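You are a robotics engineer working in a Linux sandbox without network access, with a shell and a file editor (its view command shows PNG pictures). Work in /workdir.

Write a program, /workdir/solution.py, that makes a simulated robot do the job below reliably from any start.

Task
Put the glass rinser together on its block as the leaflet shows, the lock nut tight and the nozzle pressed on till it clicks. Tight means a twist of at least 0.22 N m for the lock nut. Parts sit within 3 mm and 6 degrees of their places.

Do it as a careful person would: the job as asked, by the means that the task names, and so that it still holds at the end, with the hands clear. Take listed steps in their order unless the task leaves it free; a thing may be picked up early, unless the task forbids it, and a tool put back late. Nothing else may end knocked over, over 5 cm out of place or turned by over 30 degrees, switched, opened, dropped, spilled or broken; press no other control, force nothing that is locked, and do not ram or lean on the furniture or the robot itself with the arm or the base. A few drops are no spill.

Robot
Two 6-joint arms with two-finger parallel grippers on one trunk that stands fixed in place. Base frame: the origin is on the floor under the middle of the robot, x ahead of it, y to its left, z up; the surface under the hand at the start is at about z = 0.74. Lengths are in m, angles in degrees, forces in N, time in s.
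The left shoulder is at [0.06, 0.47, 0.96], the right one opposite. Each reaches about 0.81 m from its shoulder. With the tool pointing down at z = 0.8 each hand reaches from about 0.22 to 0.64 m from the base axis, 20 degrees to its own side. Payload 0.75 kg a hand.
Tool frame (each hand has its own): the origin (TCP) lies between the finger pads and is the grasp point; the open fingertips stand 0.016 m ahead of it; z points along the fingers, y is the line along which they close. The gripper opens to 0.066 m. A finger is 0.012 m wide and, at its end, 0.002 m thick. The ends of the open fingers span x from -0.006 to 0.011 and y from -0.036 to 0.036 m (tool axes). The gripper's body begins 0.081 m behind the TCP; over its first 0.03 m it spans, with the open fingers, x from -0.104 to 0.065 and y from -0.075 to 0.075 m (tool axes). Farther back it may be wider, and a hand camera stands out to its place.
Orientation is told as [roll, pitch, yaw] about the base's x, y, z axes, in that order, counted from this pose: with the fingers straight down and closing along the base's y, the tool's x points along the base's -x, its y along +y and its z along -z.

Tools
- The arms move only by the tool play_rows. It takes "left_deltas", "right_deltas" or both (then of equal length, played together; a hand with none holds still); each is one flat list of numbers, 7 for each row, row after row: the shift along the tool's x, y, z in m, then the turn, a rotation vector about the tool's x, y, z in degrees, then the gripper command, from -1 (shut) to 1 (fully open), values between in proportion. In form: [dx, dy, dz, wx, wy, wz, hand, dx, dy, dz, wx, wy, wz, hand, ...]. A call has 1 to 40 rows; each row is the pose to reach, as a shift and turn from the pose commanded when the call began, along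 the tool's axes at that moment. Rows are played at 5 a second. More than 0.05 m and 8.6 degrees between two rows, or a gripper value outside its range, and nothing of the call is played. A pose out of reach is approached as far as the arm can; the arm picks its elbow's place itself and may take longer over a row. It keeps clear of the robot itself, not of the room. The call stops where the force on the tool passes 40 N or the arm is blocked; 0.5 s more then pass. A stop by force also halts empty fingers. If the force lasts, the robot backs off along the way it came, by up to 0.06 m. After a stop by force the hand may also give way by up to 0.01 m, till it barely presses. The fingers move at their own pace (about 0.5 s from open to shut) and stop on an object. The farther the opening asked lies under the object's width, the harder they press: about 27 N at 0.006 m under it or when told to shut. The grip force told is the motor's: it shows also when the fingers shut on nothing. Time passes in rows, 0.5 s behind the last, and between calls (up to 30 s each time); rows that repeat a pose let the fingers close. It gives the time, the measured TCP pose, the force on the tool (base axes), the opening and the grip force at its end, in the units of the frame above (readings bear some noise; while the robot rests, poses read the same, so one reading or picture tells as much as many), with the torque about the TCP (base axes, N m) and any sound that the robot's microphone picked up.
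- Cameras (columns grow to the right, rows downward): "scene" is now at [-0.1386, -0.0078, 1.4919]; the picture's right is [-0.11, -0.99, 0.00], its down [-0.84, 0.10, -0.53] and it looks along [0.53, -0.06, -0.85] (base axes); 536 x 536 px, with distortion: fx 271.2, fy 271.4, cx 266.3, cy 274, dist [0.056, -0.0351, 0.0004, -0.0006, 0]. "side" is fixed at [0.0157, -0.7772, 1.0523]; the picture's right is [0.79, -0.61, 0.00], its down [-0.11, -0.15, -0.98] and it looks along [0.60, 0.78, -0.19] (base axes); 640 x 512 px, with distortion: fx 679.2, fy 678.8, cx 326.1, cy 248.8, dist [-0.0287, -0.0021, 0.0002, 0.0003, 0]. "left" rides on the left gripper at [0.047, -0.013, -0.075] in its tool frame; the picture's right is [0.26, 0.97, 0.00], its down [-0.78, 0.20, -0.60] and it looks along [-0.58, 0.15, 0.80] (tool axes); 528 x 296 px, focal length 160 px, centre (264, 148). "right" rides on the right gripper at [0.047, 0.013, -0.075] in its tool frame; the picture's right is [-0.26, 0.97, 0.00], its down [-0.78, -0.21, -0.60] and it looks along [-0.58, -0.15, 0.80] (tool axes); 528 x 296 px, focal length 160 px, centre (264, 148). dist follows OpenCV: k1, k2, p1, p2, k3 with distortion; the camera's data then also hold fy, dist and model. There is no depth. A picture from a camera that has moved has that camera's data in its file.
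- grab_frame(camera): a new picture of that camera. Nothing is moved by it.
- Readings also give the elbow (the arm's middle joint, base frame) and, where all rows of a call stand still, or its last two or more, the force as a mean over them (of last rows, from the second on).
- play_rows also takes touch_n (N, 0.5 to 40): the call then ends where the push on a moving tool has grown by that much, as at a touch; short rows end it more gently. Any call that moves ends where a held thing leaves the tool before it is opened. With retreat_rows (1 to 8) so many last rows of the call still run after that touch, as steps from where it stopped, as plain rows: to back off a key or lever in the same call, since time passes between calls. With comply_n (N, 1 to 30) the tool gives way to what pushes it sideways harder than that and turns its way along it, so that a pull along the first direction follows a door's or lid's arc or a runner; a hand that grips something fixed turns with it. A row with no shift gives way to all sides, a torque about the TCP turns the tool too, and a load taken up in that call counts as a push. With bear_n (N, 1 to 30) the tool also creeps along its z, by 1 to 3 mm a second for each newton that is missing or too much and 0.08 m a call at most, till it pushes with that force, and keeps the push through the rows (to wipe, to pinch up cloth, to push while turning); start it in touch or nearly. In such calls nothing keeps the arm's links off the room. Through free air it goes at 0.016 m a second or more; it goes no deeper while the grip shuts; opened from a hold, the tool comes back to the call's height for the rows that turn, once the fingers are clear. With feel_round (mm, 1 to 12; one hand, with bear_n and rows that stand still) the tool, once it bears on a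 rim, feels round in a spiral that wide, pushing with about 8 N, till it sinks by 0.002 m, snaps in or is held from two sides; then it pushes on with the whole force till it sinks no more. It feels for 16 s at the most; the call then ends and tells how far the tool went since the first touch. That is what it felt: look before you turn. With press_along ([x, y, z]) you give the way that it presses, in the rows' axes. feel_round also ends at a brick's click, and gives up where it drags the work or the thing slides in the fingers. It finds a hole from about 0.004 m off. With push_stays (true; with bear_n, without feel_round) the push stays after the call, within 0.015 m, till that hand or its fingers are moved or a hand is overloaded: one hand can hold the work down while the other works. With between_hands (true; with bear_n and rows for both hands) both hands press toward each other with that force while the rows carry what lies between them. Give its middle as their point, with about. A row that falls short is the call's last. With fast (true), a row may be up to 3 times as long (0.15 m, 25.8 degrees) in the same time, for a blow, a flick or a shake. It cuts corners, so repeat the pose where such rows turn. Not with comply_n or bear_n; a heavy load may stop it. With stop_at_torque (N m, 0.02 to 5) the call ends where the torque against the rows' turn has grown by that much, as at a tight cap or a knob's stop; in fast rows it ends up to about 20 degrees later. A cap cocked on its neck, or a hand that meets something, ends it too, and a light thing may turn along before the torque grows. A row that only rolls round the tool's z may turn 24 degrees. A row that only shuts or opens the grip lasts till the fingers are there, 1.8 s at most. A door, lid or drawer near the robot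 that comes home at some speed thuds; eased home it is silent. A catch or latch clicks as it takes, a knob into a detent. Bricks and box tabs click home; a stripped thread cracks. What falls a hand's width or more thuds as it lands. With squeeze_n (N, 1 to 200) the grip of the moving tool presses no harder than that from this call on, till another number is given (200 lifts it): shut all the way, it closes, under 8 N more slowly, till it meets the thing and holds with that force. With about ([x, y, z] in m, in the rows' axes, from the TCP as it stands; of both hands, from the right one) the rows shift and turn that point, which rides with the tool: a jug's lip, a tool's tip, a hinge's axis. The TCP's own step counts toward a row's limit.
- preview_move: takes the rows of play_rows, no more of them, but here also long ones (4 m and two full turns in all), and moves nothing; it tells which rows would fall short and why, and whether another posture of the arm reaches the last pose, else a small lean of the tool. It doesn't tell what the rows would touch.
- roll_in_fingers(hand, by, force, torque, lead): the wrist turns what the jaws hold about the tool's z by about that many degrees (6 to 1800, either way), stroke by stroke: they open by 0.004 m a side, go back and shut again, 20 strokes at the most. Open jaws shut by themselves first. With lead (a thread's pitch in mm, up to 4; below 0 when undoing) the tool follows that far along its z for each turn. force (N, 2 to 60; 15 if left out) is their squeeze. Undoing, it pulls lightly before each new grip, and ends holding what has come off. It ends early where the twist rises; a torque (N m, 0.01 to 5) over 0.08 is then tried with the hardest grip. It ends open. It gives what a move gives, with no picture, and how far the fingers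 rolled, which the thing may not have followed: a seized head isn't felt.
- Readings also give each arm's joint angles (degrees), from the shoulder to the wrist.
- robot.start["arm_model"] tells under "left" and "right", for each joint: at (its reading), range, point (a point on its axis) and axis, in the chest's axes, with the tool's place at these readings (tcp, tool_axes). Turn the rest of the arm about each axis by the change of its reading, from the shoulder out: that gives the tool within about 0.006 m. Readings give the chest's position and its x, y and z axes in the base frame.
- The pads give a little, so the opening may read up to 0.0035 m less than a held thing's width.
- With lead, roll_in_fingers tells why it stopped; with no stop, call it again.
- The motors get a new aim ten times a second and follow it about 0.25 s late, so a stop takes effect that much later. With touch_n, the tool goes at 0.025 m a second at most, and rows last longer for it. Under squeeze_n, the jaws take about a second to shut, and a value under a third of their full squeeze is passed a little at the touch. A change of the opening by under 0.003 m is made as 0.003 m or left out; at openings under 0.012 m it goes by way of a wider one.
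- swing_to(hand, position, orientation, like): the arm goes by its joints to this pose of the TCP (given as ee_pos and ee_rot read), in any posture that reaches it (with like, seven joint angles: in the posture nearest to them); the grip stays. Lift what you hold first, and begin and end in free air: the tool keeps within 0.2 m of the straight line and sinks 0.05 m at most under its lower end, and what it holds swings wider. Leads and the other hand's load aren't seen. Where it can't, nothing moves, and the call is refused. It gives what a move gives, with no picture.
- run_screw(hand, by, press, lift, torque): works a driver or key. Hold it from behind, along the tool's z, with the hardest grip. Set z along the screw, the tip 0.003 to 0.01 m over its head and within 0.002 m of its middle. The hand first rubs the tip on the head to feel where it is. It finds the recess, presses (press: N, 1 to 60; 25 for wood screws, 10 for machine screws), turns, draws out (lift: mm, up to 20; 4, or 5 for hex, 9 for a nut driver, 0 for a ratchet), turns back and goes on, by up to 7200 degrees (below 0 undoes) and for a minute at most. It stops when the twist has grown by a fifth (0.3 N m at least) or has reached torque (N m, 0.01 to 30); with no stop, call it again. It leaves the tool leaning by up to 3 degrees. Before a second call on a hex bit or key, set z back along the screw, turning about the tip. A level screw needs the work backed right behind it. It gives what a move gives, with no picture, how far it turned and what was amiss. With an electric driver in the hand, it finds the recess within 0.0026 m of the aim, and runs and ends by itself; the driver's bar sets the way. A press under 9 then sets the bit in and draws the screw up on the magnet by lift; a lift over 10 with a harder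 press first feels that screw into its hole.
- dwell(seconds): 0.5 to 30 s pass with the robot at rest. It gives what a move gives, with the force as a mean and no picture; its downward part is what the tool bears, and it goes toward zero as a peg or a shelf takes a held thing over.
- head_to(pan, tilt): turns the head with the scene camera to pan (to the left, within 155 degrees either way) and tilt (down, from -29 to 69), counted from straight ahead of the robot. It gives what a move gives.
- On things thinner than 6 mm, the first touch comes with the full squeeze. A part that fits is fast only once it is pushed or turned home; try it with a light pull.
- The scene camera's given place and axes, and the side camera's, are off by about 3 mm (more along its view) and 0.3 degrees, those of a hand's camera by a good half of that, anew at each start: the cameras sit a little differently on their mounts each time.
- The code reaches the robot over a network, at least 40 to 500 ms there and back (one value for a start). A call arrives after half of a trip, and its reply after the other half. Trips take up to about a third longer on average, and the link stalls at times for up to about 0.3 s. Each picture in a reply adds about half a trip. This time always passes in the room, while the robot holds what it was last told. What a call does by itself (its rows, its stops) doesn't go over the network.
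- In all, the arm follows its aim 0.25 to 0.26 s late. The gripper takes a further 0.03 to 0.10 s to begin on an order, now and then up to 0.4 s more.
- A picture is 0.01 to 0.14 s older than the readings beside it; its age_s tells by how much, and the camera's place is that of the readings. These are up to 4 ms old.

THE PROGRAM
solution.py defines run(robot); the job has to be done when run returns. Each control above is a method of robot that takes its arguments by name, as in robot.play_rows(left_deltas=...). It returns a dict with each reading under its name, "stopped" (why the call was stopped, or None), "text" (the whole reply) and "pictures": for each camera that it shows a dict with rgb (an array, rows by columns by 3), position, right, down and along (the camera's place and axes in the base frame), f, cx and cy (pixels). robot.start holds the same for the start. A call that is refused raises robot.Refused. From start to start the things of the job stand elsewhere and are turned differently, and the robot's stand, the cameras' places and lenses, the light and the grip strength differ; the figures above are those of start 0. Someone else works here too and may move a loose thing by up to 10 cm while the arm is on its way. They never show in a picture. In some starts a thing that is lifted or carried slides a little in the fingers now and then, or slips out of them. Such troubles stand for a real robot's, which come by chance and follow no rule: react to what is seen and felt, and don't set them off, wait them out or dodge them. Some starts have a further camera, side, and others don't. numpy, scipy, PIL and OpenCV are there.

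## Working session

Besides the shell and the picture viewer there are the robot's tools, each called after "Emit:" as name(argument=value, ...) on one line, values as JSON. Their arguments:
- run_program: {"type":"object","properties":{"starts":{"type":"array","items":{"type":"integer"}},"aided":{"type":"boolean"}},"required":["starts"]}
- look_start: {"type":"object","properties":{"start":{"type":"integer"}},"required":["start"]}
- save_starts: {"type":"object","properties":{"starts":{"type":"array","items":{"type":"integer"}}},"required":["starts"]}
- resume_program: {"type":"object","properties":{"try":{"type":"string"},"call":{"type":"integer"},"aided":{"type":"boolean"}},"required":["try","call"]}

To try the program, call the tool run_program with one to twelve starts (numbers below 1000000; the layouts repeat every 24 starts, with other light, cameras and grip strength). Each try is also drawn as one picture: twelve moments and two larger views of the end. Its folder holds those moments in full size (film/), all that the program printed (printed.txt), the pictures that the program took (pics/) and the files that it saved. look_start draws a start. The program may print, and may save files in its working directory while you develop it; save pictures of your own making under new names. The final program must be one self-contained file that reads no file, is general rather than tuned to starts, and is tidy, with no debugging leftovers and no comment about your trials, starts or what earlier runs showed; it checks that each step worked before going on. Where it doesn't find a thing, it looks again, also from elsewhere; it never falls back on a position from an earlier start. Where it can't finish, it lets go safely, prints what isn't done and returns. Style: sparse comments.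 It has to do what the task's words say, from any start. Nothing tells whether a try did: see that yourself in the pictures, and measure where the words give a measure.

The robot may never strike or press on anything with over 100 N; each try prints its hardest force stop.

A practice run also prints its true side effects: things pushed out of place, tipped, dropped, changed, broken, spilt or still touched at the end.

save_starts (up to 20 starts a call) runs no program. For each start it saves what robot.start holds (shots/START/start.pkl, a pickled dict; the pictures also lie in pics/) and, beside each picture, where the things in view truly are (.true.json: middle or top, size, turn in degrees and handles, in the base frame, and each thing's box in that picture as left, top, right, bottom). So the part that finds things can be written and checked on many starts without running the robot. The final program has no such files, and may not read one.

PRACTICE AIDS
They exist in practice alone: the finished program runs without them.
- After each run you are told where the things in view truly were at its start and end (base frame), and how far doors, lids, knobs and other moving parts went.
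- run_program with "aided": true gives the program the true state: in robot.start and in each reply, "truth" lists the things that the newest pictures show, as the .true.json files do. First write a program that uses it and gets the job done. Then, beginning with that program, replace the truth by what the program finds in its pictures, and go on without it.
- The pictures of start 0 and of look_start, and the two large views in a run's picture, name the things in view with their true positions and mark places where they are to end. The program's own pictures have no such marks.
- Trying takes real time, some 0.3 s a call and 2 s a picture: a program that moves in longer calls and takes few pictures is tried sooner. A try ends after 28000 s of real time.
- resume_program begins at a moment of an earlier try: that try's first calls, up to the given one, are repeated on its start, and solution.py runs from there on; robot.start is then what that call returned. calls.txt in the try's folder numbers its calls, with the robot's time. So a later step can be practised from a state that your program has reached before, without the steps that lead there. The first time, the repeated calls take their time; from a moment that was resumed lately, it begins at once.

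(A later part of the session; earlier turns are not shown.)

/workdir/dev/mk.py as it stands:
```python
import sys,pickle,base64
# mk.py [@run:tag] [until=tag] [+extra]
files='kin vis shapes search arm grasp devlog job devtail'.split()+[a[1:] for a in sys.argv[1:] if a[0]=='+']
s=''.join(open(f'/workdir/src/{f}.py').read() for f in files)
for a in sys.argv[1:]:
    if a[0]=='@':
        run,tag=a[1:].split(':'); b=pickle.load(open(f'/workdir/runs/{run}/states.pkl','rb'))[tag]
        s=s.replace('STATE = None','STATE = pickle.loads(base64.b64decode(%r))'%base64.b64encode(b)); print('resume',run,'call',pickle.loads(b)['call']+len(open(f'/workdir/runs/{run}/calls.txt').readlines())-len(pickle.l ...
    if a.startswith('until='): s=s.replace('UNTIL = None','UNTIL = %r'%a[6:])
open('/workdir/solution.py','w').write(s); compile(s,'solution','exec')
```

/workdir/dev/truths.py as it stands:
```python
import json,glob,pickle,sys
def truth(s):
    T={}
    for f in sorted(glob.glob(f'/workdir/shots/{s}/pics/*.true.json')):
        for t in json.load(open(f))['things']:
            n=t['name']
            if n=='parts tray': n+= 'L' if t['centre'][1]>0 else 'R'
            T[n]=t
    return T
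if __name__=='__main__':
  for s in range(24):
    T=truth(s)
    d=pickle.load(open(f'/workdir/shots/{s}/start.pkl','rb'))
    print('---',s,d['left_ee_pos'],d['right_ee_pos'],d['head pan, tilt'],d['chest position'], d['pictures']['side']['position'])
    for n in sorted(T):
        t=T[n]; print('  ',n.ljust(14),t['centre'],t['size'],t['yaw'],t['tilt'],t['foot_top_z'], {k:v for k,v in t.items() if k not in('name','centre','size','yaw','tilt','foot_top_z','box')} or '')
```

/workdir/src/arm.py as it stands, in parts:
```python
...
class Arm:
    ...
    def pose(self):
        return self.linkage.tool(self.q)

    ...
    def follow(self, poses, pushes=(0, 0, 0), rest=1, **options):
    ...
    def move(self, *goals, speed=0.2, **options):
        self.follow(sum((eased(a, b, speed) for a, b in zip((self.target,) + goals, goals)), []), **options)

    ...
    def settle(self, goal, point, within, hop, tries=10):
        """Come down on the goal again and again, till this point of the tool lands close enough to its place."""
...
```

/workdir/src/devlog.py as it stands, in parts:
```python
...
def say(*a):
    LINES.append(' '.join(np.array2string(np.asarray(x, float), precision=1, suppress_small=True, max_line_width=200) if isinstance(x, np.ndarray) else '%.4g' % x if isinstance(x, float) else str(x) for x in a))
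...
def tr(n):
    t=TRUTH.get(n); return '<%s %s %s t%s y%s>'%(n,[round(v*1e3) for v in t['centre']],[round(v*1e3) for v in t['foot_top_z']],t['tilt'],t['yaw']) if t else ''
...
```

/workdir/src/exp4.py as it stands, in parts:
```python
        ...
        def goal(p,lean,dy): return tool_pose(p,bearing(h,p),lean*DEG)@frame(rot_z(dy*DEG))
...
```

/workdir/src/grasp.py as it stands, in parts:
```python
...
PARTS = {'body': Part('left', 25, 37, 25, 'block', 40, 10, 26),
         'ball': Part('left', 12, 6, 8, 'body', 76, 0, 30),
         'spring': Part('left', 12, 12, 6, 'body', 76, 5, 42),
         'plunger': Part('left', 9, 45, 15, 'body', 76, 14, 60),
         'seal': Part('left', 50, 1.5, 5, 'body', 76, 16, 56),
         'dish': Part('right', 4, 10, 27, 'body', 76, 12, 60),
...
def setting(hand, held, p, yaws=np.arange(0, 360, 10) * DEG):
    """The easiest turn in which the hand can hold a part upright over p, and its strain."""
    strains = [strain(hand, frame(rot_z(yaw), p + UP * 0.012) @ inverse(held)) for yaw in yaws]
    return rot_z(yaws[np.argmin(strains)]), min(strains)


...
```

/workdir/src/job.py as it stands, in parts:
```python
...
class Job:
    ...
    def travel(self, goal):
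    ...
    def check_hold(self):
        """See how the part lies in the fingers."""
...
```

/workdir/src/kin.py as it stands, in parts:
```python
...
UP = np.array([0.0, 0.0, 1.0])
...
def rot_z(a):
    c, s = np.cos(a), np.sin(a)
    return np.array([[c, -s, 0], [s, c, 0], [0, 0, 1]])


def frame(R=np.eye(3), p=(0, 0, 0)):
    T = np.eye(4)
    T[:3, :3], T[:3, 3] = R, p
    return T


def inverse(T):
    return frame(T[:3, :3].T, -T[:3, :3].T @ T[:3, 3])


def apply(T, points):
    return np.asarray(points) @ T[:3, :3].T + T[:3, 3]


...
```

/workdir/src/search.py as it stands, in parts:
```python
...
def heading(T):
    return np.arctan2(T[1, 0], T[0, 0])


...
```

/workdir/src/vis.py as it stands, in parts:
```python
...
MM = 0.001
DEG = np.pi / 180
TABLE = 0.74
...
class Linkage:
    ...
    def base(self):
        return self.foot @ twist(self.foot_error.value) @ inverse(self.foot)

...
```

```bash
cd /workdir/src; cat > exp21.py <<'E'

def _go(s):
    a,thing=s.arm,s.held; part=PARTS[thing.name]; base=s.bench[part.on]; entry=TABLE+part.entry*MM; foot=thing.pose[:3,3]
    p0=np.r_[base.pose[:2,3],0]; turn,_=setting(a.hand,thing.pose,p0+UP*entry,heading(base.pose)+np.arange(0,360,60)*DEG)
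    at=lambda z,d=0,y=0: frame(rot_z(y)@turn,p0+d+UP*z)@inverse(thing.pose)
    s.travel(at(entry+.015)); s.check_hold(); a.settle(at(entry+.0025),foot,.7*MM,UP*.006,5); R=rot_z(a.goal[0]); rng=np.random.default_rng(1)
    deep=lambda:(entry-apply(a.pose,thing.pose[:3,3])[2])/MM
    for rad,push,n in ((2.5,2,8),(3.5,1.5,8),(3.5,3,12)):
      out=[]
      for k in range(8):
        d=R@rot_z(k*np.pi/4)[:,0]*2*MM; y=(5,-5,0)[k%3]*DEG
        a.move(at(entry+.007,d,y),speed=.04); a.move(at(entry-.003,d,y),speed=.03); d0=deep()
        u=np.arange(1,4*n+1)/n; env=np.minimum(u/3+.15,1)*np.minimum((4-u)*3,1)
        a.follow([at(entry-MM,d+rot_z(2*np.pi*v)[:,0]*e*rad*MM,y+9*DEG*np.sin(2*np.pi*v*n/5.33)*min((4-v)*3,1)) for v,e in zip(u,env)],-UP*push)
        out.append('%.1f>%.1f'%(d0,deep()))
      say(rad,push,n,*out); s.check_hold(); say(tr('block'))
    raise SystemExit
Job.mount=lambda s,name:_go(s)
E
python3 ../dev/mk.py @028_start83:body_held +exp21
```

```text
resume 028_start83 call 71
```

Emit:
resume_program(try="028_start83", call=71, aided=true)

```text
start 83: the program ran to its end; ended at 567 s after 104 calls; force stops 0; side effects: gr body is still touched; picture: runs/039_start83/film.png
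truly, at the start (base frame, m): holding block middle [0.513, -0.01, 0.76], turned -90.0 degrees; valve body middle [0.643, 0.174, 0.769], turned 122.0 degrees; valve spring middle [0.637, 0.304, 0.753], turned 44.0 degrees; plunger middle [0.574, 0.272, 0.771], turned 20.0 degrees; rubber seal middle [0.538, 0.207, 0.755], turned -90.0 degrees; drip dish middle [0.588, -0.26, 0.754], turned -86.0 degrees; fibre washer middle [0.538, 0.129, 0.754], turned -90.0 degrees; rubber boot middle [0.475, 0.312, 0.752], turned -155.0 degrees; press star middle [0.461, -0.177, 0.76], turned -86.0 degrees; lock nut middle [0.607, 0.365, 0.746], turned 61.0 degrees; spray nozzle middle [0.46, -0.289, 0.756], turned -86.0 degrees; parts tray middle [0.531, -0.224, 0.751], turned -86.0 degrees
truly, at the end (base frame, m): holding block middle [0.343, 0.003, 0.76], turned -105.0 degrees; valve body middle [0.358, -0.034, 0.805], turned 66.0 degrees; valve spring middle [0.637, 0.304, 0.753], turned 44.0 degrees; plunger middle [0.574, 0.272, 0.771], turned 20.0 degrees; rubber seal middle [0.538, 0.207, 0.755], turned -90.0 degrees; drip dish middle [0.588, -0.26, 0.754], turned -86.0 degrees; fibre washer middle [0.538, 0.129, 0.754], turned -90.0 degrees; rubber boot middle [0.475, 0.312, 0.752], turned -155.0 degrees; press star middle [0.461, -0.177, 0.76], turned -86.0 degrees; lock nut middle [0.607, 0.365, 0.746], turned 61.0 degrees; spray nozzle middle [0.46, -0.289, 0.756], turned -86.0 degrees; parts tray middle [0.531, -0.224, 0.751], turned -86.0 degrees; parts tray middle [0.538, 0.205, 0.748], turned -90.0 degrees
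```

```bash
cd /workdir; grep -v settle runs/039_start83/dev.txt | head -20; for s in 76 78; do echo == $s; sed -n '/STATE spring /,/STATE plunger/p' runs/028_start$s/dev.txt | grep -v 'stack b\|settle\|base shift' | cut -c1-135 | head -42; done
```

```text
STATE body 0 t 215.4
  in hand [ 0.1  0.1 -0.3 -0.2 -0.2  0. ] 0.6837 at [342   0 818] err [0.2 0.5 1.2] tilt 0/1 yawerr -0
2.5 2 8 -0.6>4.4 -1.6>0.8 0.7>0.3 -0.2>-0.5 -0.2>-0.5 -1.9>-0.5 -2.3>-0.5 0.3>-0.5
  in hand [ 0.9  0.   1.  -1.   1.5  0. ] 0.3219 at [343   4 804] err [ 2.  -4.6  0.2] tilt 2/9 yawerr 15
  in hand [ 3.5  0.  -0.3 -0.5  8.9  0. ] 0.5772 at [343   4 804] err [ 0.1 -0.1  0.7] tilt 9/9 yawerr 16
<block [343, 3, 760] [740, 780] t0 y-105.0>
3.5 1.5 8 -0.9>0.4 0.5>-0.3 0.1>-1.3 -1.3>-2.0 -2.0>-2.1 -3.1>-3.2 -3.0>-1.8 -2.3>-2.4
  in hand [-1.  -0.3  1.2  0.2 -1.4 -0. ] 0.3062 at [341  10 805] err [  4.5 -14.1   1.8] tilt 1/17 yawerr 18
  in hand [ 7.2  0.2  0.2  2.1 24.6 -0. ] 0.3875 at [341  10 805] err [-0.5 -0.5  1.7] tilt 25/17 yawerr 19
<block [343, 3, 760] [740, 780] t0 y-105.0>
   ! 72 left hand out of reach, approached as far as the arm can: row 4 (row 4: the arm can't take that pose from this posture; short by 0.005 m and 5.0 degrees)
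   ! 74 left hand out of reach, approached as far as the arm can: row 1 (row 1: the arm can't take that pose from this posture; short by 0.003 m and 3.0 degrees)
   ! 75 left hand out of reach, approached as far as the arm can: row 5 (row 5: the arm can't take that pose from this posture; short by 0.001 m and 5.0 degrees)
   ! 82 left hand out of reach, approached as far as the arm can: row 2 (row 2: the arm can't take that pose from this posture; short by 0.003 m and 3.0 degrees)
   ! 83 left hand out of reach, approached as far as the arm can: row 6 (row 6: the arm can't take that pose from this posture; short by 0.005 m and 5.0 degrees)
   ! 86 left hand out of reach, approached as far as the arm can: row 35 (row 35: the arm can't take that pose from this posture; short by 0.003 m and 4.0 degrees)
   ! 99 left hand out of reach, approached as far as the arm can: row 8 (row 8: the arm can't take that pose from this posture; short by 0.001 m and 7.0 degrees)
3.5 3 12 -7.7>-2.3 -2.0>-0.4 -0.4>0.4 1.1>1.8 -1.1>2.3 2.1>2.8 2.5>2.0 -0.4>3.2
  in hand [-2.6 -0.  -0.1 -0.4  1.1  0. ] 0.3949 at [358 -34 805] err [-0.6  1.  -1.2] tilt 9/1 yawerr 14
  in hand [-3.4 -0.2 -5.5 -1.  -5.5  0. ] 0.4446 at [358 -34 805] err [-1.   1.8  2. ] tilt 2/1 yawerr 14
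== 76
STATE spring 168 t 385.3
  found spring at [498 405 753] err [ 2.9 -0.2 -0. ] tilt 0/0 49,69 39,48L 39,48L
  hold cost 1.844 clear, slant, lean, q5, opening, pad 5.59 0 0 61.47 24 [ 0. -0. 12.]
  over spring 0.4924 at [498 405 753] err [ 2.7 -1.7 -0. ] tilt 0/0
  at spring 0.5519 at [498 405 753] err [ 2.4 -1.2 -0. ] tilt 0/0
  grip 11.7 6.2
  in hand [-0.9 -0.  -0.1 -0.6 -2.8 -0. ] 0.462 at [499 405 780] err [ 1.9 -2.4  0. ] tilt 3/0
STATE spring_held 185 t 427.1
  in hand [ 0.2  0.2 -0.1 -0.   2.9 -0. ] 0.4624 at [343  11 836] err [ 0.9 -2.1  1.6] tilt 3/3
  in hand [-0.1  0.1  0.1  0.  -0.2 -0. ] 0.4335 at [343  11 834] err [ 0.9 -2.2  1.8] tilt 0/0
  in hand [ 1.9 -0.4  0.1  0.7 21.  -0. ] 0.5198 at [343  11 834] err [-0.8 -0.   1.6] tilt 21/0
  in hand [ 1.3 -0.3 -0.  -0.3 -0.2  0. ] 0.5446 at [347   7 824] err [-1.2  1.   1.3] tilt 1/22
  down 4 short 4.307 [ 1.3 -1.6  4.8] [-1.5, 2.1, 7.7]
MISHAP the spring catches on the body
STATE spring_held+ 203 t 454.3
  in hand [-0.7 -0.1 -0.  -0.2  2.   0. ] 0.3553 at [347   8 837] err [-1.4  0.1  0.9] tilt 2/21
  in hand [ 8.4 -1.  -1.8  0.2  1.1 -0. ] 0.5381 at [347   8 837] err [-7.   7.3 -0.7] tilt 1/21
  in hand [-0.3 -0.1  0.3 -0.3 -0.7  0. ] 0.1794 at [352   0 838] err [-6.3  7.2 -1.5] tilt 1/22
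  in hand [ 8.1  0.1 -0.9  0.1 -3.3  0. ] 0.3347 at [352   0 838] err [-10.4  14.1  -4. ] tilt 4/22
  in hand [ 1.2 -0.3  0.3  0.3 -5.2 -0. ] 0.2698 at [356  -4 823] err [-11.2  13.6  -4.5] tilt 5/19
  in hand [  3.1  -0.   -4.   -1.  -30.7  -0. ] 0.3873 at [356  -4 823] err [-9.9 12.2 -7.9] tilt 31/19
  down 4 short -4.63 [-0.1  0.7 -0.2] [-0.4, 2.1, 2.0]
  in hand [ 0.1 -0.3  0.  -0.2  1.4 -0. ] 0.2372 at [354  -2 816] err [-11.8  15.1   3. ] tilt 1/11
  in hand [ 1.4 -0.4 -3.3 -0.7  2.4 -0. ] 0.3051 at [354  -2 816] err [-12.2  15.6   6.9] tilt 2/11
  down 5 short -0.9796 [ 1.2 -1.9 -0.3] [2.5, -5.4, 1.5]
  bore 0.8547 before 0.8596
MISHAP the spring is not in its place
  bore 0.9157 before 0.8596
  NOT found spring <spring [360, -14, 786] [779, 794] t90 y-156.0>
  search [300. 100. 740.]
  NOT found spring <spring [360, -14, 786] [779, 794] t90 y-156.0> 48,18 38,14L 38,14L
  search [ 300. -100.  740.]
  found spring at [360 -14 786] err [ 30.7 -17.3 -37. ] tilt 0/90 71,27 45,28 52,18L
  NOT found spring <spring [360, -14, 786] [779, 794] t90 y-156.0>
  search [ 300. -100.  740.]
  found spring at [360 -14 786] err [ 36.5 -18.5 -37. ] tilt 0/90 64,31 58,17L 56,17L
  NOT found spring <spring [360, -14, 786] [779, 794] t90 y-156.0>
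  search [ 300. -100.  740.]
  found spring at [360 -14 786] err [ 36.  -14.2 -37. ] tilt 0/90 52,27 42,24 44,18L
  NOT found spring <spring [360, -14, 786] [779, 794] t90 y-156.0> 36,7L 15,5L
  search [ 300. -100.  740.]
  NOT found spring <spring [360, -14, 786] [779, 794] t90 y-156.0> 46,26 35,22 45,13L
== 78
STATE spring 112 t 261.8
  found spring at [647 293 753] err [1.9 1.8 0. ] tilt 0/0 72,74 47,40L 47,41L
  hold cost 3.748 clear, slant, lean, q5, opening, pad 5.465 12 12 4.081 24 [ 0.  0. 12.]
  over spring 0.01855 at [589 280 750] err [59.1 15.5  3. ] tilt 0/90
MISHAP the spring has been moved
  bore 0.9024 before 0.8595
  NOT found spring <spring [589, 280, 750] [742, 759] t90 y115.0>
  found spring at [589 280 750] err [ 2.5  2.5 -0. ] tilt 90/90 65,48L 65,48L 50,61
  hold cost 43.99 clear, slant, lean, q5, opening, pad 8.38 5 85 -45.88 24 [ 0.  0. 12.]
  over spring 0.3409 at [589 280 750] err [ 3.7  0.2 -0. ] tilt 90/90
MISHAP the spring has been moved
  bore 0.8854 before 0.8595
  found spring at [589 280 750] err [2.4 2.6 0.1] tilt 90/90 71,46L 70,46L 51,58
  hold cost 19.71 clear, slant, lean, q5, opening, pad 6.994 35 55 87.17 24 [-1.6  0.  12. ]
  over spring 0.627 at [589 280 750] err [2.  2.6 0.1] tilt 90/90
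  at spring 0.3985 at [589 280 750] err [2.4 2.6 0.1] tilt 90/90
  grip 11.1 12.4
  in hand [ 0.5 -0.1  0.3  0.2  3.4 -0. ] 0.5497 at [588 281 775] err [ 2.6  2.3 -0.2] tilt 93/89
MISHAP the spring had to be taken anew
  bore 0.8779 before 0.8595
  found spring at [340 189 746] err [0.9 3.6 0.1] tilt 90/90 70,64L 70,64L 48,72
  hold cost 32.29 clear, slant, lean, q5, opening, pad 31.37 36.22 55 -53.15 24 [-3.5  0.  12. ]
  over spring 0.6827 at [340 189 746] err [0.5 3.1 0.1] tilt 90/90
  at spring 0.4608 at [340 189 746] err [-0.5  4.2  0.1] tilt 90/90
  grip 11.1 11.8
  in hand [ 2.   0.   1.5 -0.2  4.7  0. ] 0.4978 at [339 189 772] err [ 2.1  2.6 -0.7] tilt 95/90
MISHAP the spring had to be taken anew
  bore 0.8834 before 0.8595
  found spring at [332 174 746] err [2.  2.5 0.1] tilt 90/90 59,66L 57,66L 48,73
  hold cost 42.7 clear, slant, lean, q5, opening, pad 32.39 5 85 5.886 24 [ 0. -0. 12.]
  over spring 0.674 at [332 174 746] err [2.2 1.7 0.1] tilt 90/90
  at spring 0.6061 at [332 174 746] err [1.8 1.7 0.1] tilt 90/90
  grip 11.5 6.8
  in hand [-0.3 -0.1 -0.  -0.   4.2 -0. ] 0.4775 at [331 175 771] err [ 1.9  1.8 -0.1] tilt 86/90
MISHAP the spring had to be taken anew
wall 549 sim 534.1
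```

```bash
cd /workdir/dev; cat crops.py; cat core.py; python3 crops.py 028_start76 spring 168 215 40 12
```

```text
# crops.py run part first_call last_call [radius_px] [max] : crops round the true place of a part
from core import *
run,part,a,b=sys.argv[1],sys.argv[2],int(sys.argv[3]),int(sys.argv[4]); r=int(sys.argv[5]) if len(sys.argv)>5 else 40; mx=int(sys.argv[6]) if len(sys.argv)>6 else 12
st=pickle.load(open(f'/workdir/runs/{run}/states.pkl','rb')); L,_=state(run,list(st)[-1]); ims=[]; T=None
for s in shots(run):
    for k,v in s['truth'].items():
        if NAMES.get(k)==part: T=v
    if a<=s['call']<=b and T:
        v=mkview(s,L); c=v.project(np.array(T['centre']))
        if -r<c[0]<v.rgb.shape[1]+r and -r<c[1]<v.rgb.shape[0]+r: ims.append(label(crop(cv2.imread(s['file']),c,r,200),str(s['call'])))
if len(ims)>mx: ims=[ims[int(i)] for i in np.linspace(0,len(ims)-1,mx)]
montage(ims,min(6,len(ims)))
from util import *
import truths
for _f in ('vis','shapes','search'): exec(compile(open(f'/workdir/src/{_f}.py').read(),f'/workdir/src/{_f}.py','exec'))
NAMES={'holding block':'block','valve body':'body','valve ball':'ball','valve spring':'spring','plunger':'plunger','rubber seal':'seal','drip dish':'dish','fibre washer':'washer','lock nut':'nut','rubber boot':'boot','press star':'star','spray nozzle':'nozzle','parts trayL':'trayL','parts trayR':'trayR'}
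def linkages(start):
    out={}
    for h in SIDE:
        am=start['arm_model'][h]; T=frame(np.array(am['tool_axes']).T,np.array(am['tcp'])+[0,0,.96]); M=inverse(T)@camT(start['pictures'][h])
        M[:3,:3]=Rotation.from_matrix(M[:3,:3]).as_matrix(); out[h]=Linkage(h,M)
    return out
def mkview(s,L,**k):
    p=dict(s['pic']); p['rgb']=cv2.imread(s['file'])[...,::-1]
    v=View(s['cam'],p,{h:(L[h],joints(h,read_pose(s['read'],h)),s['read'][h+'_grip_width']) for h in SIDE},**k); v.s=s
    return v
def show(v,things,others=(),sc=2,box=None,mask=False,gamma=0.8):
    im=(255*(v.rgb[...,::-1]/255)**gamma).astype(np.uint8)
    if mask: im[v.clear==0]//=2; im[v.clear==0,2]+=50
    x0,y0=0,0
    if box is not None:
        c,r=box; x0,y0=int(c[0]-r),int(c[1]-r); im=cv2.warpAffine(im,np.float32([[1,0,-x0],[0,1,-y0]]),(2*r,2*r))
    im=cv2.resize(im,None,fx=sc,fy=sc,interpolation=cv2.INTER_CUBIC)
    for t in things:
        s=Sighting(v,t,others)
        if len(s.uv)<1: continue
        s.match(1.5)
        for u,w,m in zip((s.uv-[x0,y0]+.5)*sc-.5,s.weight,s.miss):
            cv2.circle(im,tuple((u*8).round().astype(int)),7,(255,0,0) if w==0 else (0,255,0) if abs(m)<.4 else (0,0,255),-1,cv2.LINE_AA,3)
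    return im
def tpose(t): return frame(rot_z(np.radians(t['yaw'])),[*t['centre'][:2],t['foot_top_z'][0]])
def state(run,tag):
    S=pickle.loads(pickle.load(open(f'/workdir/runs/{run}/states.pkl','rb'))[tag]); L={}
    for h,d in S['arms'].items():
        l=L[h]=Linkage(h,d['m']); l.offsets.value,l.foot_error.value,l.mount_error.value=d['v']
    return L,{n:Thing(n,SHAPES.get(n,TRAY),P,h) for n,(P,h) in S['things'].items()}
def truepose(n,t):
    if n[:4]=='tray': return frame(rot_z(np.radians(t['yaw']+90)),[*t['centre'][:2],.74])
    if t['tilt']>60 and n!='ball': return None
    return tpose(t)@frame(p=[-.0045*(n=='star'),0,0])
def survey(run):
    S=shots(run); L=linkages(load(run)[0][2]); TT={}
    for s in S: TT.update({NAMES.get(k,'leaflet'):v for k,v in s['truth'].items()})
    return L,[mkview(s,L,**(dict(slack=(3*MM,.3*DEG)) if s['cam']=='scene' else {})) for s in S],TT
def truecal(L,V,TT):
    T={n:Thing(n,SHAPES.get(n,TRAY),truepose(n,t)) for n,t in TT.items() if n!='leaflet' and truepose(n,t) is not None}
    for t in T.values(): t.put(t.pose,[.5*MM,.5*MM,0,0,0,.5*DEG])
    for h,l in L.items():
        vs=[v for v in V if v.name==h]
        adjust([(v,fingers_of(v)) for v in vs],[l.mount_error],(14,10,7,5,3,2,1.2))
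        for v in vs: v.clear=v.uncovered()
        adjust([(v,T[n]) for v in vs for n in ('trayL','trayR','block')],[l.offsets,l.foot_error],(24,24,16,16,12,8,6,4),T.values())
    big=[T[n] for n in ('trayL','trayR','block','seal','washer','nut','dish','body','boot')]
    adjust([(v,t) for v in V for t in big],[u for l in L.values() for u in (l.offsets,l.foot_error)]+[t.motion for t in big]+[v.slack for v in V if v.name=='scene'],(6,4,3,2,1.5,1.2),T.values())
    return T
np.set_printoptions(legacy='1.25')
def calibrated(run):
    L,V,TT=survey(run); C,P=pickle.load(open(f'/workdir/runs/{run}/cal2.pkl','rb')); B=Bench()
    for h,l in L.items(): l.offsets.value,l.foot_error.value,l.mount_error.value=C[h]
    for v in V: v.clear=v.uncovered()
    for n,p in P.items(): B.things[n]=Thing(n,SHAPES.get(n,LEAFLET if n=='leaflet' else TRAY),p)
    return L,V,TT,B
```

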